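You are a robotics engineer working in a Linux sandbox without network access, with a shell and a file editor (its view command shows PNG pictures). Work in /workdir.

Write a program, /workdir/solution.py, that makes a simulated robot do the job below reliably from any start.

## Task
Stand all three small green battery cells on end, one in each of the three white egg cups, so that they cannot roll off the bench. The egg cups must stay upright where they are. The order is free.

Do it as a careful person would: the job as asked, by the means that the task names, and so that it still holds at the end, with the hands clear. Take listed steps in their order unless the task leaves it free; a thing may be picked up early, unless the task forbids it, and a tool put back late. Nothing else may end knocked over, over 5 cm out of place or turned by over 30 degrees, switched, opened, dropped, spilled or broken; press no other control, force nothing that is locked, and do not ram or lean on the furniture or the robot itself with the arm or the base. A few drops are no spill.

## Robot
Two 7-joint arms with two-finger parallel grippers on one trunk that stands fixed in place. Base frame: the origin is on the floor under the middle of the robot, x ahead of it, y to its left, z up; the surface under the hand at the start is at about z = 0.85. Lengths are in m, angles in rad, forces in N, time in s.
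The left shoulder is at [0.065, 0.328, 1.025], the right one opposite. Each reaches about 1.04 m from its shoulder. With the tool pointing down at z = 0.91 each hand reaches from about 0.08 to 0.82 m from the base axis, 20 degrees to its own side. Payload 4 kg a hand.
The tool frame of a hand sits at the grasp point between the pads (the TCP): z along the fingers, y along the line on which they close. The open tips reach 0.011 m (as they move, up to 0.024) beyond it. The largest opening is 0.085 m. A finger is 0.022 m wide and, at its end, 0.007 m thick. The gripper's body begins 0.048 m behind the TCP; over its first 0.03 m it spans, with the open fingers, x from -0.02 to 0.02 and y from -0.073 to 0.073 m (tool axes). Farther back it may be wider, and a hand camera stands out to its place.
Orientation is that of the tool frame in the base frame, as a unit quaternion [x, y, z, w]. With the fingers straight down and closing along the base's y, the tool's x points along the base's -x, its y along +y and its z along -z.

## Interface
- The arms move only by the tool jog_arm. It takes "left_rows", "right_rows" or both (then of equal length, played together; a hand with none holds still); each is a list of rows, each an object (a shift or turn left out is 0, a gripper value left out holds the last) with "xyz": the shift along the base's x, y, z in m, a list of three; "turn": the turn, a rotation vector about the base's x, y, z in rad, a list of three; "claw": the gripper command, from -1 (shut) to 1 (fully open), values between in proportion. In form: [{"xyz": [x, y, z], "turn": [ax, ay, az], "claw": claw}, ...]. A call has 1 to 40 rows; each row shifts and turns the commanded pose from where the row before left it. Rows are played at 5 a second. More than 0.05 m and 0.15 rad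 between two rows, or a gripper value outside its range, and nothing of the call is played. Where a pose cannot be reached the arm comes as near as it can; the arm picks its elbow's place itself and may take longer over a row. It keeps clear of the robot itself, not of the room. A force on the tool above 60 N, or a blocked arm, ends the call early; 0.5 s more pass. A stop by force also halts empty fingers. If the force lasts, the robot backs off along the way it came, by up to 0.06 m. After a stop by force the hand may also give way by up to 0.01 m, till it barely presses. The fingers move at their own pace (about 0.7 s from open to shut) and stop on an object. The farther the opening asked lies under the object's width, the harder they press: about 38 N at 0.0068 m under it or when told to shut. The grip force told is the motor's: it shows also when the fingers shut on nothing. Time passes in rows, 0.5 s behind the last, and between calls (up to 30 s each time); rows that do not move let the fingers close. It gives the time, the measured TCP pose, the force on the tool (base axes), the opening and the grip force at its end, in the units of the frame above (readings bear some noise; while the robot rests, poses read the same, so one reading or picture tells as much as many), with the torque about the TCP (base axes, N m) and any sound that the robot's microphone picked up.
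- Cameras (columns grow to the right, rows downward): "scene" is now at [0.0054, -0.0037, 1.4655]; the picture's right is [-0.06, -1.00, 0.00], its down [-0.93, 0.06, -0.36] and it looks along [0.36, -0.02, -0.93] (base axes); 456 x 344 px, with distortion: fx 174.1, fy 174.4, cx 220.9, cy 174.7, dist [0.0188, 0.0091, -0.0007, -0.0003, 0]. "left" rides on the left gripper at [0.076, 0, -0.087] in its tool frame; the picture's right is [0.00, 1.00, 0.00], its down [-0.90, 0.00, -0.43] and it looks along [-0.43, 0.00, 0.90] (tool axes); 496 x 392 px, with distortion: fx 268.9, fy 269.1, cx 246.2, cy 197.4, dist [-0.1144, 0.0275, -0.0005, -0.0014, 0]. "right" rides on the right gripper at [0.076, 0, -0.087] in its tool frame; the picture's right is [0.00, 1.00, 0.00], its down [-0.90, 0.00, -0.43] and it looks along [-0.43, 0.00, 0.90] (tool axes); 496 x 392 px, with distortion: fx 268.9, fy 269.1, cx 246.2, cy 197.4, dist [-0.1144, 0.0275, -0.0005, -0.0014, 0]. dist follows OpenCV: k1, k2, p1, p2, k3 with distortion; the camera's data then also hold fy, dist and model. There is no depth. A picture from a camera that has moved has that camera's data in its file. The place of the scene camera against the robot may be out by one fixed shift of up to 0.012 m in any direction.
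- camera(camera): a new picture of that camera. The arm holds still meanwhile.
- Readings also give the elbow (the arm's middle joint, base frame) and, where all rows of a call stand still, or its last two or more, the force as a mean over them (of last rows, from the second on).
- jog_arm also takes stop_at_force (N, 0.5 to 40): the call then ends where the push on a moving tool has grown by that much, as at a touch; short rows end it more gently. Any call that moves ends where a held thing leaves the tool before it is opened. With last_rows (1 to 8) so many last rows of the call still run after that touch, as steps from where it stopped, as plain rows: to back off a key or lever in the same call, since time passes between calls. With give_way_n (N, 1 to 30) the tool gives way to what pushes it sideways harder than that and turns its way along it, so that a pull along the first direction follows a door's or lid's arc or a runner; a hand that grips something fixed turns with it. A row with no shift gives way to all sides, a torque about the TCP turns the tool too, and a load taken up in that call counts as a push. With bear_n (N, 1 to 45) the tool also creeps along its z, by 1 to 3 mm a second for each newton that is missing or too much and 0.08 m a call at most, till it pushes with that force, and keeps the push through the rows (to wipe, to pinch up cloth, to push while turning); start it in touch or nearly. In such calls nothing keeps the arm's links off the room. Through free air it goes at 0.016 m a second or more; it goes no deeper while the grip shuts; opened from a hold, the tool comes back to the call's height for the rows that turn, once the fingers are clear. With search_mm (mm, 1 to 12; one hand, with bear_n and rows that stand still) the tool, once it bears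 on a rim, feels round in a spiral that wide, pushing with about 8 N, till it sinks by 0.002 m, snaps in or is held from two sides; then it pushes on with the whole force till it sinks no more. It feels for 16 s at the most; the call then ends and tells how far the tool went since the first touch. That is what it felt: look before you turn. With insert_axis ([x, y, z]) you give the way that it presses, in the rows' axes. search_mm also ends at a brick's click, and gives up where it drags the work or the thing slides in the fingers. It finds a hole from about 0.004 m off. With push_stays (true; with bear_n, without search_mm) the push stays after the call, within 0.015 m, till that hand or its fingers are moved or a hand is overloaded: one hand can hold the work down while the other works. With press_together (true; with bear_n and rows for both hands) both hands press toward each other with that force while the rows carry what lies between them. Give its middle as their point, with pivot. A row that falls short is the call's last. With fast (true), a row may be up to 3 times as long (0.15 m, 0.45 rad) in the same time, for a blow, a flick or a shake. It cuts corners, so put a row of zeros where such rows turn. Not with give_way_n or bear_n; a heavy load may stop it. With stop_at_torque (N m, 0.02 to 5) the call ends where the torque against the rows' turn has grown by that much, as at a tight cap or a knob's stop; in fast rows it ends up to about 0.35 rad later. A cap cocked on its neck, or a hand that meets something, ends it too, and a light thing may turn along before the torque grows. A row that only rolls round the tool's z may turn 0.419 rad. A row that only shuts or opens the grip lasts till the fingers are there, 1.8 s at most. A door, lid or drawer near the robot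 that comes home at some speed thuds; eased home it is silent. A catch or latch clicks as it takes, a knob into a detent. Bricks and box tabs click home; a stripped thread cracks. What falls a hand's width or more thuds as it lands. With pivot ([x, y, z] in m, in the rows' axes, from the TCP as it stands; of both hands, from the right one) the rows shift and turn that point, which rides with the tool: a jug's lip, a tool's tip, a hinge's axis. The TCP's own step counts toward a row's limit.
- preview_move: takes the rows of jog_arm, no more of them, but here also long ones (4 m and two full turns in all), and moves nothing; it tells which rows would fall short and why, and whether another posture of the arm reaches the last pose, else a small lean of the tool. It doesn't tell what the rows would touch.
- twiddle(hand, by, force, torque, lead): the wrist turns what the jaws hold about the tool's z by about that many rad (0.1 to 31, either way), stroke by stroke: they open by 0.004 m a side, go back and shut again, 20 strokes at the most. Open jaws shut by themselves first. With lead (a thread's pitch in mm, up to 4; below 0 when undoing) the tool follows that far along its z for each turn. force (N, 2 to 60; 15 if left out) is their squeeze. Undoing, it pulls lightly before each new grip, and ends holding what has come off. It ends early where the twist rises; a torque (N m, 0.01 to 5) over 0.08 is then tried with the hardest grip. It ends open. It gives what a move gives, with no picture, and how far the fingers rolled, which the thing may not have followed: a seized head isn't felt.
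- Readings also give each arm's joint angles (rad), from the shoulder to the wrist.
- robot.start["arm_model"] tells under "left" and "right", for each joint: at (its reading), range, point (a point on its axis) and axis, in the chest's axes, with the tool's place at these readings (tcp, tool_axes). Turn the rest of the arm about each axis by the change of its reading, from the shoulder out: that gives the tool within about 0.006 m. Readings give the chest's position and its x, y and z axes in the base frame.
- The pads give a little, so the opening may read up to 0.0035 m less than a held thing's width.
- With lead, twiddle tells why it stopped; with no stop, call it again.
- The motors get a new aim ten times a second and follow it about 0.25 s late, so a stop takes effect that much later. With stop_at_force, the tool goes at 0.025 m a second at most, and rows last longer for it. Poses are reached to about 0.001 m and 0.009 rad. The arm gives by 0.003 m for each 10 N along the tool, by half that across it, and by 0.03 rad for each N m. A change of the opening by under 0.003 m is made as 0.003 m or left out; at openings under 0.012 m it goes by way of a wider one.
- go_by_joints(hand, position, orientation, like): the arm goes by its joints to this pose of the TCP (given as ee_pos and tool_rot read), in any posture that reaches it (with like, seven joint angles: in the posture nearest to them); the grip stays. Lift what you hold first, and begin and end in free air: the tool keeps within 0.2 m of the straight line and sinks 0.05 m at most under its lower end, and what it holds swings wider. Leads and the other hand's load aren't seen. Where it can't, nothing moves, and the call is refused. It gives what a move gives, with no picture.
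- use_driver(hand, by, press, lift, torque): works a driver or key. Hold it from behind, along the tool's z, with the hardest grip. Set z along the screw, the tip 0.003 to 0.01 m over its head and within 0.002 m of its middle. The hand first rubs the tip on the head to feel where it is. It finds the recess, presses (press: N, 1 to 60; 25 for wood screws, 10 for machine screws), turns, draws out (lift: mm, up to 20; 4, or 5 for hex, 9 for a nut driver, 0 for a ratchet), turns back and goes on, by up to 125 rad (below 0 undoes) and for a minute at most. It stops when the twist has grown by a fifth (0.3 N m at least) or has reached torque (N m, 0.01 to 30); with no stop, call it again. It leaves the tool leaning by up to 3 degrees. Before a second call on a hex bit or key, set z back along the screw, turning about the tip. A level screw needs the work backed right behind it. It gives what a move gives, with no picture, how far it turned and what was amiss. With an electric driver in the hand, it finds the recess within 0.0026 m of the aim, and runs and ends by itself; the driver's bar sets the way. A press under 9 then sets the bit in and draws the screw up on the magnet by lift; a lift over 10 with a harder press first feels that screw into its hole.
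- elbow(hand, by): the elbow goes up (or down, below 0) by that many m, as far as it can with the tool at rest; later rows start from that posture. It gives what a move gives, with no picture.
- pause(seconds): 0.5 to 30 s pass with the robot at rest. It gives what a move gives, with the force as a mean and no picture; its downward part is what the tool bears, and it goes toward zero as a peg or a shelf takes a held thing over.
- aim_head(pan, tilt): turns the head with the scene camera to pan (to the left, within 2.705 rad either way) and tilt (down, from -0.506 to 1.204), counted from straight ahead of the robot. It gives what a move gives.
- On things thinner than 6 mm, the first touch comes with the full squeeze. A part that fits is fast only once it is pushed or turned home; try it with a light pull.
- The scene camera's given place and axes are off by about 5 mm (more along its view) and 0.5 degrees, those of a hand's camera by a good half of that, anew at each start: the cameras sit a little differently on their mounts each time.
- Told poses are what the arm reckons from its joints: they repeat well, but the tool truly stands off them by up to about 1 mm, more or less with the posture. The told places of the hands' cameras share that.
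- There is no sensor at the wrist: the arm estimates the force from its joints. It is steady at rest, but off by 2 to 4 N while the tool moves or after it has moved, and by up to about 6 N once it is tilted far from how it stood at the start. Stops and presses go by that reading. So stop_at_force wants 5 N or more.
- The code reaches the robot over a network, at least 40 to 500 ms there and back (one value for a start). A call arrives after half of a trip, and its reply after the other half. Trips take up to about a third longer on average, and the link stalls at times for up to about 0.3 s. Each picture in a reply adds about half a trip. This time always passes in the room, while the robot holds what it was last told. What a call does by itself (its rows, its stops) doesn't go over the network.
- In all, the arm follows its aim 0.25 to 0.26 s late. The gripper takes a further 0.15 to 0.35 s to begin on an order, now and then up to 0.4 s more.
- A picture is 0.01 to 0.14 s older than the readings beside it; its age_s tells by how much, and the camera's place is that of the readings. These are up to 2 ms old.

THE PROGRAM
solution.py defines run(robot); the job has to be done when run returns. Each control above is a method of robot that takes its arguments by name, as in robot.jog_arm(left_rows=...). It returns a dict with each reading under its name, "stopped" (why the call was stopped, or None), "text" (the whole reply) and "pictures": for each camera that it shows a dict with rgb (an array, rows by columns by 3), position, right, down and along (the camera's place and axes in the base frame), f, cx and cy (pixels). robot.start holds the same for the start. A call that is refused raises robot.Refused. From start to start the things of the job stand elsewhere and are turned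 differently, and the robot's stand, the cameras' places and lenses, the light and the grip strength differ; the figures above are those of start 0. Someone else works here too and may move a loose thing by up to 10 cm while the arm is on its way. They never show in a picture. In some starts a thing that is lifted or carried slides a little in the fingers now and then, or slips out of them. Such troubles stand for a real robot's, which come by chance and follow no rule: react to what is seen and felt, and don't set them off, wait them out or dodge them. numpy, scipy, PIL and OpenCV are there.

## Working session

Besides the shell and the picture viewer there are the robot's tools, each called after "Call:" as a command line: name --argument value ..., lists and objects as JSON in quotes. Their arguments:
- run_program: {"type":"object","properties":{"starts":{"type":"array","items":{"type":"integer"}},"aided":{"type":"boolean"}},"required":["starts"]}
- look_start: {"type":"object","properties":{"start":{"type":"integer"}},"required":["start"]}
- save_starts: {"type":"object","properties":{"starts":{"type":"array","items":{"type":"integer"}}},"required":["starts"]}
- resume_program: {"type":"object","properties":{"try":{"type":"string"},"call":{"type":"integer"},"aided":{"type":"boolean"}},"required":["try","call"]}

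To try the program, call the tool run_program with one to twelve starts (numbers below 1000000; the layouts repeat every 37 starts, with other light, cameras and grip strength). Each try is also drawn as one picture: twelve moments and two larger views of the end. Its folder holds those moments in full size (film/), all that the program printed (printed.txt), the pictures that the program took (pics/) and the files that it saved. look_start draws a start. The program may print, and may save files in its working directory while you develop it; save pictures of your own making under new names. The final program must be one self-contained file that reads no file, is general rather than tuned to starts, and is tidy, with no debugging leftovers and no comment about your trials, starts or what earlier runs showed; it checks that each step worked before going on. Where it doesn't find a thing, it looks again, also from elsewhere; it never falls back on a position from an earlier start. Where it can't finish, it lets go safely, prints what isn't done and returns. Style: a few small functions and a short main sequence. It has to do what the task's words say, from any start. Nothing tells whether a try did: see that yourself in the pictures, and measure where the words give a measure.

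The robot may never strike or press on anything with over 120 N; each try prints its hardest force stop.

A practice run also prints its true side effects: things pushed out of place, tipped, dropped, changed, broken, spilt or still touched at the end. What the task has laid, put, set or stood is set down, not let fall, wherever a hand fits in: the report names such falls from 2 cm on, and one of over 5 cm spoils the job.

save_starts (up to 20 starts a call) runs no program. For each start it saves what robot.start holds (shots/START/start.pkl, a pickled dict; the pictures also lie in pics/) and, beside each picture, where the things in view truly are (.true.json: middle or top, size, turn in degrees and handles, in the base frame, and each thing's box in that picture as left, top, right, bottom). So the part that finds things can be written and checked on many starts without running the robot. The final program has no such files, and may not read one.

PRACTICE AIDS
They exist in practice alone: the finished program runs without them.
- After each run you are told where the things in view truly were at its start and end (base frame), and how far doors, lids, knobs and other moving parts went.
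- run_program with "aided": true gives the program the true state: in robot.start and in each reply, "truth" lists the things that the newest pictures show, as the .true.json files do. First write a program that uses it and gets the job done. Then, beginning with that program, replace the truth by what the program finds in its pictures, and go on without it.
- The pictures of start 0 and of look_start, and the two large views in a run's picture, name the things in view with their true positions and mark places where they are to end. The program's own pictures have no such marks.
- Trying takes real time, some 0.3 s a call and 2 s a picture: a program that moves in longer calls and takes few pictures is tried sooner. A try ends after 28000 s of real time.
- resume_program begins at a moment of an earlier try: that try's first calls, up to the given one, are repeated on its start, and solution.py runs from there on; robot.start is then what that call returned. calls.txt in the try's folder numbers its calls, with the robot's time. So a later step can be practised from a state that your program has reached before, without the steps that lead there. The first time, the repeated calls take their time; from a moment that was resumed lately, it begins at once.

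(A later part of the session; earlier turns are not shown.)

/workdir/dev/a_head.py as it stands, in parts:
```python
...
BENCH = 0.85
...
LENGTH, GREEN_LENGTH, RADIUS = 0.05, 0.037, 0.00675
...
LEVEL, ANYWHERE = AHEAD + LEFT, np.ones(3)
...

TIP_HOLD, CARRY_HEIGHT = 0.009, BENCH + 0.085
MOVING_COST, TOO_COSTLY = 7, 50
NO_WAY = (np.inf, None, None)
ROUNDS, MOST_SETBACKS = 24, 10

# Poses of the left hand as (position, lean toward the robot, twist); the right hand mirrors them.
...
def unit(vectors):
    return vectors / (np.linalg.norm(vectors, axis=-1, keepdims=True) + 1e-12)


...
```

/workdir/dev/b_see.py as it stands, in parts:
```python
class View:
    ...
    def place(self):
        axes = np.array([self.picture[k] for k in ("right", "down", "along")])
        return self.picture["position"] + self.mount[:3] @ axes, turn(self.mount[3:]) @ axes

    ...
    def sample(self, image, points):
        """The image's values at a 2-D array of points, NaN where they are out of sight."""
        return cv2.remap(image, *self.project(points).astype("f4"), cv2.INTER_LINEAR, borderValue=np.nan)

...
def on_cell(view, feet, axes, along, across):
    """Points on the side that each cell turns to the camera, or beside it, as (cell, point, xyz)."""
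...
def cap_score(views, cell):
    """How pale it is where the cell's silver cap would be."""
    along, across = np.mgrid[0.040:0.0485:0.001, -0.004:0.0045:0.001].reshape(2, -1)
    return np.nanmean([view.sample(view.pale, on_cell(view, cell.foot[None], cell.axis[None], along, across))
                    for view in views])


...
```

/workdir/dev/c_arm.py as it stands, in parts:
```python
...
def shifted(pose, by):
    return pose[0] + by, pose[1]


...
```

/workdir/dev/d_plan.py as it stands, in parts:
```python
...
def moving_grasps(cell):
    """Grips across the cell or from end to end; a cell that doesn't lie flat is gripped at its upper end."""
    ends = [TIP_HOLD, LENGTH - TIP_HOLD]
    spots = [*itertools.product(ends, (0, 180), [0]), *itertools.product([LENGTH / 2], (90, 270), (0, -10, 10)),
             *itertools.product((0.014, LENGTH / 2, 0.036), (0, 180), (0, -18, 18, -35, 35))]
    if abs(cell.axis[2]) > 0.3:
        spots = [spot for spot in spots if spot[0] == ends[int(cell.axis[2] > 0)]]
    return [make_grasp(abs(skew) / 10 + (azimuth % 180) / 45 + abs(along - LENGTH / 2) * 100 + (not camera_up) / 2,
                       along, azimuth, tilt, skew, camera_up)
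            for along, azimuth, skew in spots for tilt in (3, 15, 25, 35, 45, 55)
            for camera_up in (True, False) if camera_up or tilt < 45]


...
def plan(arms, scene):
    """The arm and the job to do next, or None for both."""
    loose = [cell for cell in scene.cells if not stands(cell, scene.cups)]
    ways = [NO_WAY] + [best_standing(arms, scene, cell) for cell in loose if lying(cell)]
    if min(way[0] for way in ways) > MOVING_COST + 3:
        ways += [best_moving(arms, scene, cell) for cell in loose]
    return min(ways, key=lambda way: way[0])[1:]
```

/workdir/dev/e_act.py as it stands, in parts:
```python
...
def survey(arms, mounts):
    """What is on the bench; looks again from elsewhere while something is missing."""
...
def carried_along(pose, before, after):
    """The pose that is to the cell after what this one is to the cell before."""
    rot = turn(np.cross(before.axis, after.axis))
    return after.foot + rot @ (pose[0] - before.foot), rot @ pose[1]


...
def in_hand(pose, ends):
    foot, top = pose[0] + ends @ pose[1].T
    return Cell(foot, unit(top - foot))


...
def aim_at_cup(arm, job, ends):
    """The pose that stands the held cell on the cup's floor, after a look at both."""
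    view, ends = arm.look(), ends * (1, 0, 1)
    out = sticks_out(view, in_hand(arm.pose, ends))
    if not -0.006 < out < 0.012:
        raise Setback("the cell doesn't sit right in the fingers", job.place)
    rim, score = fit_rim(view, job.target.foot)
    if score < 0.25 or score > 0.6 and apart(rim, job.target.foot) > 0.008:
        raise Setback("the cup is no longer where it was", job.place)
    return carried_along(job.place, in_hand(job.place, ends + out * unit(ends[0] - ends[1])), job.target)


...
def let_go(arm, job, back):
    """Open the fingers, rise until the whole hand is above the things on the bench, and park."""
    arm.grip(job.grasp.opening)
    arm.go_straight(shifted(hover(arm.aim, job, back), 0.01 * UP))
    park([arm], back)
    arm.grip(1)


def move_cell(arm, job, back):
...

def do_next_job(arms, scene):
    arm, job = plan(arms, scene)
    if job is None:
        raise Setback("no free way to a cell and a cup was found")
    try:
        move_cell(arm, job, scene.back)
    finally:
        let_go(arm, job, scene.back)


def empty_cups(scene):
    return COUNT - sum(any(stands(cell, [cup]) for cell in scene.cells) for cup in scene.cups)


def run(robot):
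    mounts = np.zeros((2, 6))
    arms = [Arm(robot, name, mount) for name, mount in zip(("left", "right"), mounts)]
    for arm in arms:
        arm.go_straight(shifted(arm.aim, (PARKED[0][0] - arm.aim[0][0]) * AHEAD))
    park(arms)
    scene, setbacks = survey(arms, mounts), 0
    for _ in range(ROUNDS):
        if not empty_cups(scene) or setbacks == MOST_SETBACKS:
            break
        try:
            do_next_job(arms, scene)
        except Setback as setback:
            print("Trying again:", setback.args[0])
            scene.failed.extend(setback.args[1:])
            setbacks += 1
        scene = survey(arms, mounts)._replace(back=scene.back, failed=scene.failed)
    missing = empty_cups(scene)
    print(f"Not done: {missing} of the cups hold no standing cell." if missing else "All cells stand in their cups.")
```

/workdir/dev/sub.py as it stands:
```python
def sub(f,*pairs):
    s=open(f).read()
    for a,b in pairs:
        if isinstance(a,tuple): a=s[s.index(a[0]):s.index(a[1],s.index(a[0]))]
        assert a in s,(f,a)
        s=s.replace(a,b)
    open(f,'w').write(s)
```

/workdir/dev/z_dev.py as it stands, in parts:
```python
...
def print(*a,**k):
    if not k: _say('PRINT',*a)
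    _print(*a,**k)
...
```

```bash
cd /workdir/dev; mkdir -p old11; cp a_head.py b_see.py c_arm.py d_plan.py e_act.py old11/; cat z_dev.py; cat show.sh; cat t_place.py; cat t_plan.py; cat t_mc2.py; cat hard
```

```text
import pickle, time, traceback
np.set_printoptions(precision=3, suppress=True, linewidth=200)
_LOG=[]; _TXT=open('dev.txt','w'); _T=[0]
def _say(*a): print('[%d %.0f]'%(_N[0],_T[0]),*a,file=_TXT,flush=True)
_N=[0]
class _Spy:
    def __init__(s,r): s._r=r; s.start=r.start; s.Refused=r.Refused
    def __getattr__(s,n):
        def f(**k):
            try: r=getattr(s._r,n)(**k)
            except s.Refused as e: _say('REFUSED',n,e); raise
            _N[0]+=1; _T[0]=r.get('time_s',_T[0])
            _LOG.append((n,k,{a:b for a,b in r.items() if a!='text'}))
            if n=='preview_move' and 'short' in r['text']: _say('preview',r['text'][:260].replace('\n',' '))
            if r.get('stopped') and 'as much as was asked' not in r['stopped']: _say('stopped',r['stopped'][:110])
            if 'sound' in r['text']: _say('SOUND',[l for l in r['text'].split('\n') if 'sound' in l])
            return r
        return f
def _wrap(name,fmt,cls=None):
    g=getattr(cls,name) if cls else globals()[name]
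    def f(*a,**k):
        r=g(*a,**k); _LOG.append(('fn',name,r if name in('survey','sticks_out','pick_up','aim_at_cup') else r[1] if name=='plan' else None,a[1].copy() if name=='survey' else None))
        t=fmt(r,*a)
        if t: _say(name,t)
        return r
    setattr(cls,name,f) if cls else globals().__setitem__(name,f)
_az=lambda v:int(np.degrees(np.arctan2(v[1],v[0]))%360)
_c=lambda c:'%s@%d/%d'%(','.join('%.0f'%v for v in middle(c)*1000),_az(c.axis),np.degrees(np.arcsin(np.clip(c.axis[2],-1,1))))
def _true():
    T={}
    for l in [l for l in _LOG if l[0]=='camera'][-8:]:
        for t in l[2].get('truth',[]):
            if 'cell' in t['name']: T[tuple(t['centre'])]=t
    return T
def _ct(c):
    T=_true()
    if not T: return _c(c)
    k=min(T,key=lambda k:np.linalg.norm(k-middle(c))); e=np.linalg.norm(k-middle(c))*1000
    return _c(c)+'(e%.0f t%d)'%(e,T[k]['tilt'])
_wrap('survey',lambda r,arms,m,*a:'b%.0f '%((r.back-r.front)*1e3)+' '.join(_ct(c) for c in r.cells)+('' if len(r.cups)==3 else ' CUPS %d'%len(r.cups))+('' if len(r.cells)==3 else ' TRUE %s'%[(k,t['tilt']) for k,t in _true().items()]))
_wrap('plan',lambda r,*a:r[1] and '%s cost %.1f %s open %.3f cell %s tilt %d az %d -> %s az %d in %.0f'%(r[0].name,r[1].cost,'move' if lying(r[1].target) else 'UP',r[1].grasp.opening,_c(r[1].cell),round(np.degrees(np.arccos(-r[1].pick[1][2,2]))),_az(-r[1].pick[1][:,2]),_c(r[1].target),_az(-r[1].place[1][:,2]),r[1].inward[0]*1e3) or 'NONE')
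_wrap('pick_up',lambda r,arm,job,b:'ends %s opening %.4f'%((r*1000).round().astype(int).ravel(),arm.opening))
_wrap('sticks_out',lambda r,*a:'%.1f'%(r*1000))
_wrap('aim_at_cup',lambda r,arm,job,e:'shift %s opening %.4f'%((r[0]-job.place[0])*1000,arm.opening))
_wrap('lower',lambda r,arm,*a:'%.1f mm'%(r*1000),Arm)
_print=print
def print(*a,**k):
    if not k: _say('PRINT',*a)
    _print(*a,**k)
_run=run
def run(robot):
    t=time.time()
    try: _run(_Spy(robot))
    except Exception: _say(traceback.format_exc()); print('CRASH')
    _say('end real %.0f'%(time.time()-t)); pickle.dump([tuple(tuple(x) if hasattr(x,'_fields') and False else x for x in l) for l in _LOG if l[0]!='fn'],open('log.pkl','wb'))
for r in "$@"; do echo == $r; grep -v 'preview\|aim_at_cup\|sticks_out\|pick_up\|PRINT.*stopped' /workdir/runs/$r/dev.txt | sed 's/^\[\([0-9]*\) [0-9]*\]/\1/; s/; the commanded.*//; s/Trying again: //; s/ open 0\.0/ o/; s/ cost / /; s/ cell / /' | awk '/ lower /{printf " [%s]",$3; next}{printf "\n%s",$0}' | cut -c1-190; echo; done
from acc import *
import glob,re
for d in sorted(sum([glob.glob('../runs/%s_*'%a) for a in sys.argv[1:]],[])):
    L=pickle.load(open(d+'/log.pkl','rb')); txt=open(d+'/dev.txt').read().split('\n'); plan=ends=None
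    for l in txt:
        m=re.match(r'\[(\d+) \d+\] (\w+) (.*)',l)
        if not m: continue
        i,what,rest=int(m[1]),m[2],m[3]
        if what=='plan' and 'UP' in rest: plan=rest; h=rest.split()[0]
        if what=='pick_up': ends=np.array(re.search(r'\[(.*)\]',rest)[1].split(),float).reshape(2,3)/1e3; ip=i
        if what=='sticks_out': out=float(rest)
        if what=='aim_at_cup':
            pose=pose_of(L[i-2][2],h); cs=cells_of(L[i-1][2]); c=min(cs,key=lambda t:np.linalg.norm(t['centre']-pose[0]))
            loc=(np.array(c['centre'])-pose[0])@pose[1]
            j=next(j for j in range(i,i+5) if 'claw' in str(L[j][1])); rel=pose_of(L[j-1][2],h); pred=rel[0]+rel[1]@loc
            fin=min([t for l in L[j:j+30] for t in cells_of(l[2])],key=lambda t:np.linalg.norm(t['centre']-pred))
            cup=min([t for l in L[max(0,i-30):i+30] for t in cups_of(l[2])],key=lambda t:apart(t,pred))
            aim=np.array(re.search(r'-> (-?\d+),(-?\d+)',plan).groups()+(0,),float)/1e3
            f=unit(rel[1][:,2]*LEVEL); A=np.array([f,np.cross(UP,f)]); w=lambda v:'%4.1f %4.1f'%tuple(A@v*1e3)
            print(d[8:].replace('start',''),i,h[0],'t%d'%round(np.degrees(np.arccos(-rel[1][2,2]))),'aim-cup',w(aim-cup),'| held-aim',w(pred-aim),'| final-held',w(fin['centre']-pred),'| final-cup',w(fin['centre']-cup),'tilt',c['tilt'],fin['tilt'],'F',np.round(L[j-1][2][h+'_force']))
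import sys,time; sys.path.insert(0,'/workdir/dev')
from data import *
exec(''.join(open(f).read() for f in ('a_head.py','b_see.py','c_arm.py','d_plan.py')))
np.set_printoptions(precision=2, suppress=True, linewidth=190)
class Rob:
    Refused=ValueError
    def preview_move(s,**k): return dict(text='ok')
def rehearse(arm,job,back,_):
    c,p,j=rehearse_pick(arm,job,back); return (job.cost+c+rehearse_place(arm,job,back,j)[0],)
def scene_of(s):
    T=json.load(open(f'/workdir/shots/{s}/pics/000_scene.true.json'))['things']
    lid=[t for t in T if t['name'] in('churn lid',)][0]['centre']; d=np.array([lid[0]-.547,lid[1]-.01,0])
    cups,cells=truth(s); cups=[np.r_[c,RIM] for c in cups]; cells=[Cell(np.r_[c[:2],BENCH+RADIUS]-.025*level(a),level(a)) for c,a in cells]
    ring=level(np.arange(40)*np.pi/20)
    cl=[d+[.3,-.21,.88]+.019*ring]+[d+[.31,.356+.07*k,.858]+.034*ring for k in range(3)]
    cl+=[d+grid(np.array([.465]),np.arange(-.075,.095,.005),.875)[0],d+grid(np.array([.43]),np.arange(-.55,-.26,.005),.885)[0]]
    return Scene(cups,cells,np.vstack(cl),.23+d[0],max([.23+d[0]+.187]+[p[0] for p in cups+[middle(c) for c in cells]])+.01,[]),d
def parked(s):
    r=Rob(); r.start=pickle.load(open(f'/workdir/shots/{s}/start.pkl','rb')); arms=[]
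    for n in ('left','right'):
        a=Arm(r,n,np.zeros(6)); a.aim=(np.array([.28,.55*a.side,1.12]),oriented(np.zeros(3),1.25*np.pi*a.side))
        a.joints=a.strain(np.array([-.78,0.01,0,1.57,0,1.57,0]),[a.aim]*5,9)[1]; arms.append(a)
    return arms
if __name__=='__main__':
  for s in map(int,sys.argv[1:]):
    sc,d=scene_of(s); arms=parked(s); out=[]; t=time.time()
    for k in range(9):
        loose=[c for c in sc.cells if not stands(c,sc.cups)]
        if not loose: break
        arm,job=plan(arms,sc)
        if job is None: out.append('FAIL'); break
        cost=rehearse(arm,job,sc.back,{})[0]
        az=lambda p:int(np.degrees(np.arctan2(-p[1][1,2],-p[1][0,2]))%360); tl=lambda p:round(np.degrees(np.arccos(-p[1][2,2])))
        out.append('%s%s %.0f/%.0f %d@%d>%d%s i%.0f'%(arm.name[0],'U' if not lying(job.target) else 'm' if job.grasp.width<.02 else 'E',job.cost,cost,tl(job.pick),az(job.pick),az(job.place),'' if job.grasp.opening<.03 or job.grasp.width>.02 else 'sk',job.inward[0]*100))
        sc=sc._replace(cells=[job.target if c is job.cell else c for c in sc.cells])
    print(s,'back %.2f'%(sc.back-d[0]),' | '.join(out),'%.0fs'%(time.time()-t),flush=True)
from t_plan import *
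import os,t_plan
if os.environ.get('NOPUSH'): t_plan.best_pushing=lambda *a:NO_WAY
C=pickle.load(open('mc0.pkl','rb'))+pickle.load(open('mc1.pkl','rb'))
def case(k):
    s,kind,sc,c=C[k]; sc=Scene(*sc); return s,kind,sc._replace(cells=[Cell(*o) for o in sc.cells],failed=[],back=max(sc.back,sc.front+.197)),Cell(*c)
def solve(s,sc):
    arms=parked(s); out=[]
    for k in range(9):
        if all(stands(c,sc.cups) for c in sc.cells): return out
        arm,job=plan(arms,sc)
        if job is None: return out+['FAIL']
        out.append((job,rehearse(arm,job,sc.back,{})[0]))
        sc=sc._replace(cells=[job.target if c is job.cell else c for c in sc.cells])
    return out+['FAIL']
def over(sc,j):
    x=max(extent(p,corners(hand_boxes(j.grasp.opening)))[0] for p in (j.pick,j.place))-sc.front
    return '(x%.0f)'%(x*1000) if x>.205 else ''
if __name__=='__main__':
    ks=range(*map(int,sys.argv[1].split(':'))) if ':' in sys.argv[1] else map(int,sys.argv[1].split(','))
    for k in ks:
        s,kind,sc,c=case(k); t=time.time(); out=solve(s,sc); m=middle(c)
        print(k,s,kind,'worst %.0f'%max(99 if o=='FAIL' else o[1] for o in out),'x-f %.0f back-x %.0f y %.0f az %d cup %.0f'%((m[0]-sc.front)*1e3,(sc.back-m[0])*1e3,m[1]*1e3,np.degrees(np.arctan2(c.axis[1],c.axis[0]))%360,1e3*min(apart(m,u) for u in sc.cups)),
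              ' '.join(o if o=='FAIL' else '%s%.0f%s'%('P' if not o[0].grasp.width else 'm' if lying(o[0].target) else 'U',o[1],over(sc,o[0])) for o in out),'%.0fs'%(time.time()-t),flush=True)
1,17,26,45,47,48,62,64,66,67,69,70,71,74,82,132,138,143,165,178,180,203,204,220,222,226,229,239,274,296,305
```

```bash
cd /workdir/dev; python - <<'P'
from sub import sub
sub('d_plan.py',
 ("""    spots = [*itertools.product(ends, (0, 180), [0]), *itertools.product([LENGTH / 2], (90, 270), (0, -10, 10)),
""","""    spots = [*itertools.product(ends, (0, 180), [0]), (LENGTH / 2, 90, 0), (LENGTH / 2, 270, 0),
"""))
sub('b_see.py',
 ("""    return np.nanmean([view.sample(view.pale, on_cell(view, cell.foot[None], cell.axis[None], along, across))
                    for view in views])
""","""    return np.nanmean([view.sample(view.pale, on_cell(view, cell.foot[None], cell.axis[None], along, across))
                       for view in views])
"""))
sub('a_head.py',
 ("TIP_HOLD, CARRY_HEIGHT = 0.009, BENCH + 0.085\n","TIP_HOLD, DROOP, CARRY_HEIGHT = 0.009, 0.001, BENCH + 0.085\n"),
 ("ROUNDS, MOST_SETBACKS = 24, 10\n","ROUNDS, MOST_IDLE_ROUNDS = 30, 3\n"))
sub('e_act.py',
 ("""    return carried_along(job.place, in_hand(job.place, ends + out * unit(ends[0] - ends[1])), job.target)
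""","""    place = carried_along(job.place, in_hand(job.place, ends + out * unit(ends[0] - ends[1])), job.target)
    return shifted(place, -DROOP * unit(place[1][:, 2] * LEVEL))
"""),
 (("def do_next_job","def empty_cups"),'''def attempt(arm, job, scene):
    try:
        move_cell(arm, job, scene.back)
    except Setback as setback:
        print("Trying again:", setback.args[0])
        scene.failed.extend(setback.args[1:])
    let_go(arm, job, scene.back)


'''),
 (("    scene, setbacks = survey","    missing = "),'''    scene, idle_rounds = survey(arms, mounts), 0
    for _ in range(ROUNDS):
        if not empty_cups(scene) or idle_rounds == MOST_IDLE_ROUNDS:
            break
        arm, job = plan(arms, scene)
        if job:
            attempt(arm, job, scene)
        else:
            print("Looking again: no free way to a cell and a cup was found")
        idle_rounds = 0 if job else idle_rounds + 1
        scene = survey(arms, mounts)._replace(back=scene.back, failed=scene.failed)
'''))
P
tail -45 e_act.py; bash build.sh dev; export OMP_NUM_THREADS=1; (python t_plan.py 0 1 2 3 4 5 6 7 8 9 10 11 12 > /tmp/p0 2>&1 & python t_plan.py 13 14 15 16 17 18 19 20 21 22 23 24 25 26 > /tmp/p1 2>&1; wait); cat /tmp/p0 /tmp/p1 | cut -c1-170
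```

```text
def move_cell(arm, job, back):
    ends = pick_up(arm, job, back)
    pick = shifted(arm.aim, job.inward)
    try:
        deliver(arm, job, ends, back)
    except Setback:
        if holds(arm, job.grasp):
            put_back(arm, job, pick, ends, back)
        raise


def attempt(arm, job, scene):
    try:
        move_cell(arm, job, scene.back)
    except Setback as setback:
        print("Trying again:", setback.args[0])
        scene.failed.extend(setback.args[1:])
    let_go(arm, job, scene.back)


def empty_cups(scene):
    return COUNT - sum(any(stands(cell, [cup]) for cell in scene.cells) for cup in scene.cups)


def run(robot):
    mounts = np.zeros((2, 6))
    arms = [Arm(robot, name, mount) for name, mount in zip(("left", "right"), mounts)]
    for arm in arms:
        arm.go_straight(shifted(arm.aim, (PARKED[0][0] - arm.aim[0][0]) * AHEAD))
    park(arms)
    scene, idle_rounds = survey(arms, mounts), 0
    for _ in range(ROUNDS):
        if not empty_cups(scene) or idle_rounds == MOST_IDLE_ROUNDS:
            break
        arm, job = plan(arms, scene)
        if job:
            attempt(arm, job, scene)
        else:
            print("Looking again: no free way to a cell and a cup was found")
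        idle_rounds = 0 if job else idle_rounds + 1
        scene = survey(arms, mounts)._replace(back=scene.back, failed=scene.failed)
    missing = empty_cups(scene)
    print(f"Not done: {missing} of the cups hold no standing cell." if missing else "All cells stand in their cups.")
974 /workdir/solution.py
0 back 0.43 rU 4/5 35@289>135 i0 | lm 8/9 3@101>19 i8 | lU 0/2 35@199>210 i1 | rm 9/11 3@206>199 i4 | lU 0/2 35@199>240 i1 8s
1 back 0.43 rU 1/2 45@126>120 i4 | rU 0/10 35@180>270 i5 | lm 9/10 3@213>300 i0 | rU 1/8 35@119>149 i1 5s
2 back 0.43 lU 0/3 35@194>180 i6 | rU 4/5 35@284>135 i0 | rm 17/18 45@199>99sk i0 | rU 0/3 35@280>270 i3 4s
3 back 0.43 lU 0/1 35@197>180 i4 | rm 8/9 3@233>360 i2 | lU 0/1 35@180>180 i1 | lm 12/13 3@92>360 i0 | rU 0/1 45@180>180 i1 9s
4 back 0.43 lm 9/9 25@259>199 i3 | lU 0/2 35@199>210 i0 | lm 9/10 3@107>360 i3 | rU 0/1 35@180>180 i1 | rm 8/10 3@247>340 i2 | rU 0/4 35@160>285 i1 15s
5 back 0.43 rU 1/3 35@180>180 i4 | rm 10/11 3@352>180 i0 | rU 0/1 35@180>89 i0 | lE 13/13 15@356>89 i0 | rU 0/1 45@180>180 i1 10s
6 back 0.43 rm 8/10 3@181>360 i6 | lU 0/1 45@180>180 i1 | rm 8/11 3@233>360 i5 | rU 0/1 45@180>194 i1 | rm 15/16 55@172>180sk i0 | rU 0/4 45@180>180 i0 26s
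7 back 0.43 lU 0/1 45@173>180 i0 | lm 8/9 3@122>360 i0 | rU 0/1 45@180>180 i1 | lm 8/11 3@168>360 i2 | lU 0/1 45@180>180 i1 6s
8 back 0.43 rU 1/5 35@105>240 i6 | rm 8/8 3@163>360 i2 | lU 0/1 35@180>194 i1 | lm 12/13 25@228>80sk i0 | lU 0/2 35@260>210 i1 9s
9 back 0.43 rm 9/10 25@189>220 i0 | lU 0/1 45@220>225 i0 | lm 9/10 25@93>220 i6 | lU 0/1 45@220>210 i0 | lE 10/11 15@181>270 i0 | rU 0/1 45@180>135 i1 12s
10 back 0.43 lU 0/1 45@213>180 i7 | lU 9/10 35@78>180 i0 | lm 20/21 25@204>80sk i0 | lU 0/7 35@260>89 i1 4s
11 back 0.43 lm 8/10 3@109>360 i0 | rU 0/1 35@180>149 i1 | lm 9/10 3@29>360 i0 | rU 0/1 35@180>104 i1 | lE 10/12 15@202>89 i0 | rU 0/1 35@180>180 i1 16s
12 back 0.43 rU 0/1 45@144>180 i6 | rm 9/9 25@262>180 i8 | lU 0/2 35@180>194 i0 | lE 10/10 25@174>89 i0 | rU 0/1 45@180>180 i1 12s
13 back 0.43 lU 0/1 45@193>180 i4 | lU 0/1 35@181>194 i0 | rm 11/11 45@206>180sk i0 | rU 0/1 45@180>180 i0 5s
14 back 0.43 rU 1/2 35@185>180 i0 | rU 2/4 35@290>255 i4 | rE 10/11 3@251>89 i2 | rU 0/3 35@180>89 i1 2s
15 back 0.43 lU 0/7 35@249>180 i4 | lm 9/10 3@31>240 i3 | lU 0/1 45@240>180 i1 | rm 15/17 25@165>280 i0 | rU 0/2 55@100>180 i3 17s
16 back 0.43 lU 0/2 45@243>194 i9 | lm 8/9 25@231>180 i4 | rU 0/1 35@180>89 i0 | rm 9/10 3@328>180 i2 | lU 0/9 35@180>180 i3 17s
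17 back 0.43 lm 8/8 3@102>360 i2 | rU 0/1 45@180>180 i1 | rm 8/8 3@217>360 i2 | lU 0/1 45@180>135 i1 | rm 8/9 3@206>360 i0 | lU 0/3 45@180>194 i1 12s
18 back 0.43 rU 0/1 45@122>180 i1 | lm 10/11 3@153>360 i1 | rU 0/1 45@180>180 i1 | rm 7/8 25@293>180 i1 | rU 0/5 35@180>180 i0 10s
19 back 0.43 rU 4/5 35@300>180 i0 | lm 8/9 25@69>180 i2 | rU 0/1 45@180>180 i0 | rm 8/8 25@179>180 i2 | rU 0/1 45@180>120 i0 11s
20 back 0.44 lU 0/1 45@218>180 i1 | rm 9/10 45@164>160sk i0 | rU 0/1 45@160>180 i0 | lm 8/11 3@144>360 i7 | rU 0/1 35@180>104 i0 11s
21 back 0.43 rm 8/8 15@94>180 i2 | lU 0/3 45@180>135 i1 | lE 12/12 55@195>209 i0 | rU 0/2 45@119>194 i0 | lm 12/16 15@148>80 i0 | rU 0/1 45@260>135 i1 12s
22 back 0.43 rm 10/11 15@166>80 i0 | rU 0/2 35@260>135 i1 | rm 11/13 25@154>280 i0 | lU 0/3 35@100>194 i1 | rE 18/18 45@198>190 i0 | lU 0/3 45@100>135 i1 20s
23 back 0.43 lU 0/1 45@211>194 i5 | lm 8/8 3@91>360 i6 | rU 0/1 35@180>149 i1 | rm 23/23 35@208>160sk i0 | rU 0/1 45@160>180 i0 6s
24 back 0.44 rU 0/1 45@181>180 i4 | lU 0/2 45@194>180 i9 | rm 8/8 3@125>360 i7 | lU 0/1 45@180>89 i0 5s
25 back 0.43 rU 0/2 45@167>180 i2 | lm 8/8 35@182>180 i0 | lU 0/1 45@180>180 i1 | lm 8/11 3@233>360 i2 | rU 0/1 45@180>180 i1 10s
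26 back 0.43 rU 0/1 45@172>180 i2 | lU 0/1 35@205>180 i9 | rU 0/3 45@138>194 i6 1s
```

```bash
cd /workdir; ls runs | tr '\n' ' '
```

```text
003_start0 004_start0 005_start11 005_start15 005_start17 005_start2 005_start21 005_start22 005_start24 005_start3 005_start4 005_start5 005_start8 005_start9 006_start0 006_start9 007_start1 007_start12 007_start15 007_start17 007_start2 007_start23 007_start5 007_start7 008_start11 008_start13 008_start14 008_start3 008_start4 008_start8 009_start11 009_start13 009_start17 009_start2 009_start23 009_start8 010_start24 010_start26 011_start37 011_start43 011_start47 011_start53 011_start55 011_start59 
```

Call:
run_program --starts '[56,57,58,62,46,49]' --aided true

```text
start 56: the program ran to its end; ended at 426 s after 210 calls; force stops 0; side effects: none; picture: runs/012_start56/film.png
truly, at the start (base frame, m): rechargeable cell middle [0.311, 0.175, 0.857], turned 30.0 degrees; egg cup top [0.437, 0.221, 0.872], turned 71.0 degrees; rechargeable cell middle [0.343, 0.005, 0.857], turned -91.0 degrees; egg cup top [0.417, 0.0, 0.872], turned -64.0 degrees; rechargeable cell middle [0.333, -0.045, 0.857], turned 159.0 degrees; egg cup top [0.413, -0.131, 0.872], turned 110.0 degrees; churn lid middle [0.597, 0.01, 1.006], turned to -0.0 degrees (shut 0.0, open 100.0); egg cup middle [0.413, -0.131, 0.873], turned 110.0 degrees; churn beater middle [0.6, -0.004, 0.95], turned to -0.0 degrees (shut 0.0, open 360.0); churn crank middle [0.6, -0.091, 0.914], turned to -0.0 degrees (shut 0.0, open 360.0); egg cup middle [0.437, 0.221, 0.873], turned 71.0 degrees; fruit dryer door middle [0.533, 0.397, 0.985], turned to 0.0 degrees (shut 0.0, open 120.0); egg cup middle [0.417, 0.0, 0.873], turned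 -64.0 degrees; rubber bung middle [0.35, -0.21, 0.865], turned -90.0 degrees; apple ring middle [0.36, 0.356, 0.854], turned -90.0 degrees; butter churn middle [0.6, 0.01, 0.925], turned -90.0 degrees
truly, at the end (base frame, m): rechargeable cell middle [0.436, 0.223, 0.897], turned 90.0 degrees; egg cup top [0.437, 0.221, 0.872], turned 71.0 degrees; rechargeable cell middle [0.417, -0.001, 0.897], turned 90.0 degrees; egg cup top [0.417, 0.0, 0.872], turned -64.0 degrees; rechargeable cell middle [0.412, -0.131, 0.897], turned 45.0 degrees; egg cup top [0.413, -0.131, 0.872], turned 110.0 degrees; new-laid egg middle [0.413, -0.592, 0.891], turned -90.0 degrees; apple ring middle [0.36, 0.512, 0.854], turned -90.0 degrees; apple ring middle [0.36, 0.59, 0.854], turned -90.0 degrees; new-laid egg middle [0.413, -0.644, 0.891], turned -90.0 degrees; new-laid egg middle [0.467, -0.592, 0.891], turned -90.0 degrees; apple ring middle [0.36, 0.434, 0.854], turned -90.0 degrees; new-laid egg middle [0.413, -0.696, 0.891], turned -90.0 degrees; new-laid egg middle [0.467, -0.644, 0.891], turned -90.0 degrees; fruit dryer door middle [0.533, 0.397, 0.985], turned to 0.0 degrees (shut 0.0, open 120.0); new-laid egg middle [0.467, -0.696, 0.891], turned -90.0 degrees
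truly, parts that move: churn lid turns from 0 (shut) to 100 (open) degrees: -0 at the start, -0 to -0 on the way, -0 at the end; churn beater turns from 0 (shut) to 360 (open) degrees: -0 at the start, -0 to -0 on the way, -0 at the end; churn crank turns from 0 (shut) to 360 (open) degrees: -0 at the start, -0 to -0 on the way, -0 at the end; fruit dryer door turns from 0 (shut) to 120 (open) degrees: 0 at the start, 0 to 0 on the way, 0 at the end; stand mixer beater turns from 0 (shut) to 180 (open) degrees: 0 at the start, 0 to 0 on the way, 0 at the end; stand mixer head turns from 0 (shut) to 50 (open) degrees: 0 at the start, 0 to 0 on the way, 0 at the end; fruit dryer switch turns from 0 (shut) to 36 (open) degrees: -0 at the start, -0 to -0 on the way, -0 at the end
All cells stand in their cups.

start 57: the program ran to its end; ended at 461 s after 215 calls; force stops 0; side effects: none; picture: runs/012_start57/film.png
truly, at the start (base frame, m): rechargeable cell middle [0.452, 0.244, 0.857], turned -124.0 degrees; egg cup top [0.321, 0.198, 0.872], turned 49.0 degrees; rechargeable cell middle [0.32, -0.031, 0.857], turned 54.0 degrees; egg cup top [0.405, -0.043, 0.872], turned 17.0 degrees; rechargeable cell middle [0.391, -0.168, 0.857], turned -52.0 degrees; egg cup top [0.477, -0.085, 0.872], turned -84.0 degrees; fruit dryer switch middle [0.531, 0.25, 1.132], turned to -0.0 degrees (shut 0.0, open 36.0); churn lid middle [0.597, -0.04, 1.006], turned to -0.0 degrees (shut 0.0, open 100.0); churn beater middle [0.6, -0.054, 0.95], turned to -0.0 degrees (shut 0.0, open 360.0); egg cup middle [0.477, -0.085, 0.873], turned -84.0 degrees; churn crank middle [0.6, -0.141, 0.914], turned to -0.0 degrees (shut 0.0, open 360.0); egg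 cup middle [0.405, -0.043, 0.873], turned 17.0 degrees; fruit dryer door middle [0.533, 0.347, 0.985], turned to 0.0 degrees (shut 0.0, open 120.0); rubber bung middle [0.35, -0.26, 0.865], turned -90.0 degrees; butter churn middle [0.6, -0.04, 0.925], turned -90.0 degrees; egg cup middle [0.321, 0.198, 0.873], turned 49.0 degrees
truly, at the end (base frame, m): rechargeable cell middle [0.319, 0.198, 0.897], turned 90.0 degrees; egg cup top [0.321, 0.198, 0.872], turned 49.0 degrees; rechargeable cell middle [0.404, -0.043, 0.897], turned 90.0 degrees; egg cup top [0.405, -0.043, 0.872], turned 17.0 degrees; rechargeable cell middle [0.475, -0.085, 0.897], turned 91.0 degrees; egg cup top [0.477, -0.085, 0.872], turned -84.0 degrees; apple ring middle [0.36, 0.54, 0.854], turned -90.0 degrees; new-laid egg middle [0.413, -0.642, 0.891], turned -90.0 degrees; apple ring middle [0.36, 0.462, 0.854], turned -90.0 degrees; freshly filled cherry jar middle [0.35, 0.75, 0.907], turned -90.0 degrees; apple ring middle [0.36, 0.384, 0.854], turned -90.0 degrees; fruit dryer door middle [0.533, 0.347, 0.985], turned to 0.0 degrees (shut 0.0, open 120.0); nest egg tray middle [0.44, -0.72, 0.86], turned -90.0 degrees; stand mixer beater middle [0.59, -0.42, 0.981], turned to 0.0 degrees (shut 0.0, open 180.0); mixer bowl middle [0.59, -0.438, 0.966], turned -90.0 degrees; apple ring middle [0.36, 0.306, 0.854], turned -90.0 degrees
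truly, parts that move: fruit dryer switch turns from 0 (shut) to 36 (open) degrees: -0 at the start, -0 to -0 on the way, -0 at the end; churn lid turns from 0 (shut) to 100 (open) degrees: -0 at the start, -0 to -0 on the way, -0 at the end; churn beater turns from 0 (shut) to 360 (open) degrees: -0 at the start, -0 to -0 on the way, -0 at the end; churn crank turns from 0 (shut) to 360 (open) degrees: -0 at the start, -0 to -0 on the way, -0 at the end; fruit dryer door turns from 0 (shut) to 120 (open) degrees: 0 at the start, 0 to 0 on the way, 0 at the end; stand mixer beater turns from 0 (shut) to 180 (open) degrees: 0 at the start, 0 to 0 on the way, 0 at the end; stand mixer head turns from 0 (shut) to 50 (open) degrees: 0 at the start, 0 to 0 on the way, 0 at the end; fruit dryer upper tray slides from 0 (shut) to 200 (open) mm: 0 at the start, 0 to 0 on the way, 0 at the end
Trying again: stopped in row 15 (left hand): the held thing left the tool; the commanded pose is now the measured one
Trying again: stopped in row 9 (right hand): the held thing left the tool; the commanded pose is now the measured one
All cells stand in their cups.

start 58: the program ran to its end; ended at 475 s after 230 calls; force stops 0; side effects: none; picture: runs/012_start58/film.png
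truly, at the start (base frame, m): rechargeable cell middle [0.486, 0.215, 0.857], turned 58.0 degrees; egg cup top [0.458, 0.143, 0.872], turned 89.0 degrees; rechargeable cell middle [0.434, -0.05, 0.857], turned -176.0 degrees; egg cup top [0.373, 0.009, 0.872], turned -136.0 degrees; rechargeable cell middle [0.518, -0.09, 0.857], turned -164.0 degrees; egg cup top [0.473, -0.392, 0.872], turned 86.0 degrees; fruit dryer door middle [0.583, 0.297, 0.985], turned to 0.0 degrees (shut 0.0, open 120.0); egg cup middle [0.458, 0.143, 0.873], turned 89.0 degrees; rubber bung middle [0.4, -0.31, 0.865], turned -90.0 degrees; apple ring middle [0.41, 0.256, 0.854], turned -90.0 degrees; churn lid middle [0.647, -0.09, 1.006], turned to -0.0 degrees (shut 0.0, open 100.0); egg cup middle [0.373, 0.009, 0.873], turned -136.0 degrees; egg cup middle [0.473, -0.392, 0.873], turned 86.0 degrees; churn beater middle [0.65, -0.104, 0.95], turned to -0.0 degrees (shut 0.0, open 360.0); churn crank middle [0.65, -0.191, 0.914], turned to -0.0 degrees (shut 0.0, open 360.0); apple ring middle [0.41, 0.334, 0.854], turned -90.0 degrees
truly, at the end (base frame, m): rechargeable cell middle [0.455, 0.146, 0.897], turned 166.0 degrees; egg cup top [0.458, 0.143, 0.872], turned 89.0 degrees; rechargeable cell middle [0.372, 0.011, 0.897], turned 91.0 degrees; egg cup top [0.373, 0.009, 0.872], turned -136.0 degrees; rechargeable cell middle [0.475, -0.392, 0.897], turned 46.0 degrees; egg cup top [0.473, -0.392, 0.872], turned 86.0 degrees; freshly filled cherry jar middle [0.4, 0.7, 0.907], turned -90.0 degrees; apple ring middle [0.41, 0.49, 0.854], turned -90.0 degrees; new-laid egg middle [0.463, -0.692, 0.891], turned -90.0 degrees; apple ring middle [0.41, 0.412, 0.854], turned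 -90.0 degrees; new-laid egg middle [0.463, -0.744, 0.891], turned -90.0 degrees; egg cup middle [0.473, -0.392, 0.873], turned 86.0 degrees; new-laid egg middle [0.517, -0.692, 0.891], turned -90.0 degrees; apple ring middle [0.41, 0.334, 0.854], turned -90.0 degrees; rubber bung middle [0.4, -0.31, 0.865], turned -90.0 degrees; new-laid egg middle [0.517, -0.744, 0.891], turned -90.0 degrees
truly, parts that move: fruit dryer door turns from 0 (shut) to 120 (open) degrees: 0 at the start, 0 to 0 on the way, 0 at the end; churn lid turns from 0 (shut) to 100 (open) degrees: -0 at the start, -0 to -0 on the way, -0 at the end; churn beater turns from 0 (shut) to 360 (open) degrees: -0 at the start, -0 to -0 on the way, -0 at the end; churn crank turns from 0 (shut) to 360 (open) degrees: -0 at the start, -0 to -0 on the way, -0 at the end; stand mixer beater turns from 0 (shut) to 180 (open) degrees: 0 at the start, 0 to 0 on the way, 0 at the end; fruit dryer middle tray slides from 0 (shut) to 200 (open) mm: 0 at the start, 0 to 0 on the way, 0 at the end; fruit dryer lower tray slides from 0 (shut) to 200 (open) mm: 0 at the start, 0 to 0 on the way, 0 at the end; fruit dryer upper tray slides from 0 (shut) to 200 (open) mm: 0 at the start, 0 to 0 on the way, 0 at the end
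Trying again: the fingers did not close on the cell
Trying again: stopped in row 14 (left hand): the held thing left the tool; the commanded pose is now the measured one
All cells stand in their cups.

start 62: the program ran to its end; ended at 584 s after 258 calls; force stops 0; side effects: none; picture: runs/012_start62/film.png
truly, at the start (base frame, m): rechargeable cell middle [0.376, 0.164, 0.857], turned 144.0 degrees; egg cup top [0.459, 0.22, 0.872], turned -168.0 degrees; rechargeable cell middle [0.381, -0.048, 0.857], turned -103.0 degrees; egg cup top [0.466, -0.038, 0.872], turned -142.0 degrees; rechargeable cell middle [0.419, -0.147, 0.857], turned -88.0 degrees; egg cup top [0.334, -0.169, 0.872], turned 2.0 degrees; fruit dryer switch middle [0.531, 0.2, 1.132], turned to -0.0 degrees (shut 0.0, open 36.0); fruit dryer door middle [0.533, 0.297, 0.985], turned to 0.0 degrees (shut 0.0, open 120.0); churn lid middle [0.597, -0.09, 1.006], turned to -0.0 degrees (shut 0.0, open 100.0); egg cup middle [0.334, -0.169, 0.873], turned 2.0 degrees; churn beater middle [0.6, -0.104, 0.95], turned to -0.0 degrees (shut 0.0, open 360.0); churn crank middle [0.6, -0.191, 0.914], turned to -0.0 degrees (shut 0.0, open 360.0); rubber bung middle [0.35, -0.31, 0.865], turned -90.0 degrees; egg cup middle [0.459, 0.22, 0.873], turned -168.0 degrees; egg cup middle [0.466, -0.038, 0.873], turned -142.0 degrees; fruit dryer upper tray middle [0.685, 0.3, 1.044], slid to 0.0 (shut 0.0, open 0.2)
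truly, at the end (base frame, m): rechargeable cell middle [0.459, 0.219, 0.897], turned 90.0 degrees; egg cup top [0.459, 0.22, 0.872], turned -168.0 degrees; rechargeable cell middle [0.464, -0.038, 0.897], turned 75.0 degrees; egg cup top [0.466, -0.038, 0.872], turned -142.0 degrees; rechargeable cell middle [0.333, -0.17, 0.897], turned -180.0 degrees; egg cup top [0.334, -0.169, 0.872], turned 2.0 degrees; freshly filled cherry jar middle [0.35, 0.7, 0.907], turned -90.0 degrees; apple ring middle [0.36, 0.49, 0.854], turned -90.0 degrees; apple ring middle [0.36, 0.412, 0.854], turned -90.0 degrees; freshly filled pear jar middle [0.35, 0.81, 0.907], turned -90.0 degrees; stand mixer beater middle [0.59, -0.47, 0.981], turned to 0.0 degrees (shut 0.0, open 180.0); mixer bowl middle [0.59, -0.488, 0.966], turned -90.0 degrees; apple ring middle [0.36, 0.334, 0.854], turned -90.0 degrees; rubber bung middle [0.35, -0.31, 0.865], turned -90.0 degrees; nest egg tray middle [0.44, -0.77, 0.86], turned -90.0 degrees; fruit dryer door middle [0.533, 0.297, 0.985], turned to 0.0 degrees (shut 0.0, open 120.0)
truly, parts that move: fruit dryer switch turns from 0 (shut) to 36 (open) degrees: -0 at the start, -0 to -0 on the way, -0 at the end; fruit dryer door turns from 0 (shut) to 120 (open) degrees: 0 at the start, 0 to 0 on the way, 0 at the end; churn lid turns from 0 (shut) to 100 (open) degrees: -0 at the start, -0 to -0 on the way, -0 at the end; churn beater turns from 0 (shut) to 360 (open) degrees: -0 at the start, -0 to -0 on the way, -0 at the end; churn crank turns from 0 (shut) to 360 (open) degrees: -0 at the start, -0 to -0 on the way, -0 at the end; fruit dryer upper tray slides from 0 (shut) to 200 (open) mm: 0 at the start, 0 to 0 on the way, 0 at the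 end; stand mixer beater turns from 0 (shut) to 180 (open) degrees: 0 at the start, 0 to 0 on the way, 0 at the end; stand mixer head turns from 0 (shut) to 50 (open) degrees: 0 at the start, 0 to 0 on the way, 0 at the end
Trying again: the fingers did not close on the cell
Trying again: the hand met something on its way down
All cells stand in their cups.

start 46: the program ran to its end; ended at 395 s after 194 calls; force stops 0; side effects: none; picture: runs/012_start46/film.png
truly, at the start (base frame, m): rechargeable cell middle [0.428, 0.304, 0.857], turned -81.0 degrees; egg cup top [0.353, 0.215, 0.872], turned 8.0 degrees; rechargeable cell middle [0.424, 0.067, 0.857], turned -178.0 degrees; egg cup top [0.35, 0.011, 0.872], turned 78.0 degrees; rechargeable cell middle [0.338, -0.115, 0.857], turned -177.0 degrees; egg cup top [0.418, -0.131, 0.872], turned -116.0 degrees; fruit dryer door middle [0.533, 0.397, 0.985], turned to 0.0 degrees (shut 0.0, open 120.0); egg cup middle [0.353, 0.215, 0.873], turned 8.0 degrees; egg cup middle [0.418, -0.131, 0.873], turned -116.0 degrees; rubber bung middle [0.35, -0.21, 0.865], turned -90.0 degrees; churn lid middle [0.597, 0.01, 1.006], turned to -0.0 degrees (shut 0.0, open 100.0); egg cup middle [0.35, 0.011, 0.873], turned 78.0 degrees; apple ring middle [0.36, 0.356, 0.854], turned -90.0 degrees; churn beater middle [0.6, -0.004, 0.95], turned to -0.0 degrees (shut 0.0, open 360.0); churn crank middle [0.6, -0.091, 0.914], turned to -0.0 degrees (shut 0.0, open 360.0); fruit dryer upper tray middle [0.685, 0.4, 1.044], slid to 0.0 (shut 0.0, open 0.2)
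truly, at the end (base frame, m): rechargeable cell middle [0.349, 0.216, 0.897], turned 91.0 degrees; egg cup top [0.353, 0.215, 0.872], turned 8.0 degrees; rechargeable cell middle [0.349, 0.009, 0.897], turned 180.0 degrees; egg cup top [0.35, 0.011, 0.872], turned 78.0 degrees; rechargeable cell middle [0.416, -0.131, 0.897], turned 60.0 degrees; egg cup top [0.418, -0.131, 0.872], turned -116.0 degrees; new-laid egg middle [0.413, -0.592, 0.891], turned -90.0 degrees; apple ring middle [0.36, 0.512, 0.854], turned -90.0 degrees; apple ring middle [0.36, 0.59, 0.854], turned -90.0 degrees; new-laid egg middle [0.413, -0.644, 0.891], turned -90.0 degrees; new-laid egg middle [0.467, -0.592, 0.891], turned -90.0 degrees; apple ring middle [0.36, 0.434, 0.854], turned -90.0 degrees; new-laid egg middle [0.413, -0.696, 0.891], turned -90.0 degrees; new-laid egg middle [0.467, -0.644, 0.891], turned -90.0 degrees; fruit dryer door middle [0.533, 0.397, 0.985], turned to 0.0 degrees (shut 0.0, open 120.0); new-laid egg middle [0.467, -0.696, 0.891], turned -90.0 degrees
truly, parts that move: fruit dryer door turns from 0 (shut) to 120 (open) degrees: 0 at the start, 0 to 0 on the way, 0 at the end; churn lid turns from 0 (shut) to 100 (open) degrees: -0 at the start, -0 to -0 on the way, -0 at the end; churn beater turns from 0 (shut) to 360 (open) degrees: -0 at the start, -0 to -0 on the way, -0 at the end; churn crank turns from 0 (shut) to 360 (open) degrees: -0 at the start, -0 to -0 on the way, -0 at the end; fruit dryer upper tray slides from 0 (shut) to 200 (open) mm: 0 at the start, 0 to 0 on the way, 0 at the end; stand mixer beater turns from 0 (shut) to 180 (open) degrees: 0 at the start, 0 to 0 on the way, 0 at the end; stand mixer head turns from 0 (shut)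 to 50 (open) degrees: 0 at the start, 0 to 0 on the way, 0 at the end; fruit dryer switch turns from 0 (shut) to 36 (open) degrees: -0 at the start, -0 to -0 on the way, -0 at the end
Trying again: the fingers did not close on the cell
All cells stand in their cups.

start 49: the program ran to its end; ended at 388 s after 172 calls; force stops 0; side effects: none; picture: runs/012_start49/film.png
truly, at the start (base frame, m): rechargeable cell middle [0.314, 0.209, 0.857], turned -8.0 degrees; egg cup top [0.43, 0.231, 0.872], turned -50.0 degrees; rechargeable cell middle [0.407, 0.092, 0.857], turned -6.0 degrees; egg cup top [0.45, 0.03, 0.872], turned -90.0 degrees; rechargeable cell middle [0.338, -0.025, 0.857], turned -126.0 degrees; egg cup top [0.458, -0.095, 0.872], turned 41.0 degrees; fruit dryer switch middle [0.531, 0.3, 1.132], turned to -0.0 degrees (shut 0.0, open 36.0); churn lid middle [0.597, 0.01, 1.006], turned to -0.0 degrees (shut 0.0, open 100.0); fruit dryer door middle [0.533, 0.397, 0.985], turned to 0.0 degrees (shut 0.0, open 120.0); egg cup middle [0.458, -0.095, 0.873], turned 41.0 degrees; churn beater middle [0.6, -0.004, 0.95], turned to -0.0 degrees (shut 0.0, open 360.0); churn crank middle [0.6, -0.091, 0.914], turned to -0.0 degrees (shut 0.0, open 360.0); egg cup middle [0.43, 0.231, 0.873], turned -50.0 degrees; apple ring middle [0.36, 0.356, 0.854], turned -90.0 degrees; rubber bung middle [0.35, -0.21, 0.865], turned -90.0 degrees; egg cup middle [0.45, 0.03, 0.873], turned -90.0 degrees
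truly, at the end (base frame, m): rechargeable cell middle [0.427, 0.231, 0.897], turned 89.0 degrees; egg cup top [0.43, 0.231, 0.872], turned -50.0 degrees; rechargeable cell middle [0.449, 0.029, 0.897], turned 91.0 degrees; egg cup top [0.45, 0.03, 0.872], turned -90.0 degrees; rechargeable cell middle [0.458, -0.097, 0.897], turned 90.0 degrees; egg cup top [0.458, -0.095, 0.872], turned 41.0 degrees; new-laid egg middle [0.413, -0.592, 0.891], turned -90.0 degrees; apple ring middle [0.36, 0.512, 0.854], turned -90.0 degrees; apple ring middle [0.36, 0.59, 0.854], turned -90.0 degrees; new-laid egg middle [0.413, -0.644, 0.891], turned -90.0 degrees; new-laid egg middle [0.467, -0.592, 0.891], turned -90.0 degrees; apple ring middle [0.36, 0.434, 0.854], turned -90.0 degrees; new-laid egg middle [0.413, -0.696, 0.891], turned -90.0 degrees; new-laid egg middle [0.467, -0.644, 0.891], turned -90.0 degrees; fruit dryer door middle [0.533, 0.397, 0.985], turned to 0.0 degrees (shut 0.0, open 120.0); new-laid egg middle [0.467, -0.696, 0.891], turned -90.0 degrees
truly, parts that move: fruit dryer switch turns from 0 (shut) to 36 (open) degrees: -0 at the start, -0 to -0 on the way, -0 at the end; churn lid turns from 0 (shut) to 100 (open) degrees: -0 at the start, -0 to -0 on the way, -0 at the end; fruit dryer door turns from 0 (shut) to 120 (open) degrees: 0 at the start, 0 to 0 on the way, 0 at the end; churn beater turns from 0 (shut) to 360 (open) degrees: -0 at the start, -0 to -0 on the way, -0 at the end; churn crank turns from 0 (shut) to 360 (open) degrees: -0 at the start, -0 to -0 on the way, -0 at the end; stand mixer beater turns from 0 (shut) to 180 (open) degrees: 0 at the start, 0 to 0 on the way, 0 at the end; stand mixer head turns from 0 (shut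) to 50 (open) degrees: 0 at the start, 0 to 0 on the way, 0 at the end
All cells stand in their cups.
```

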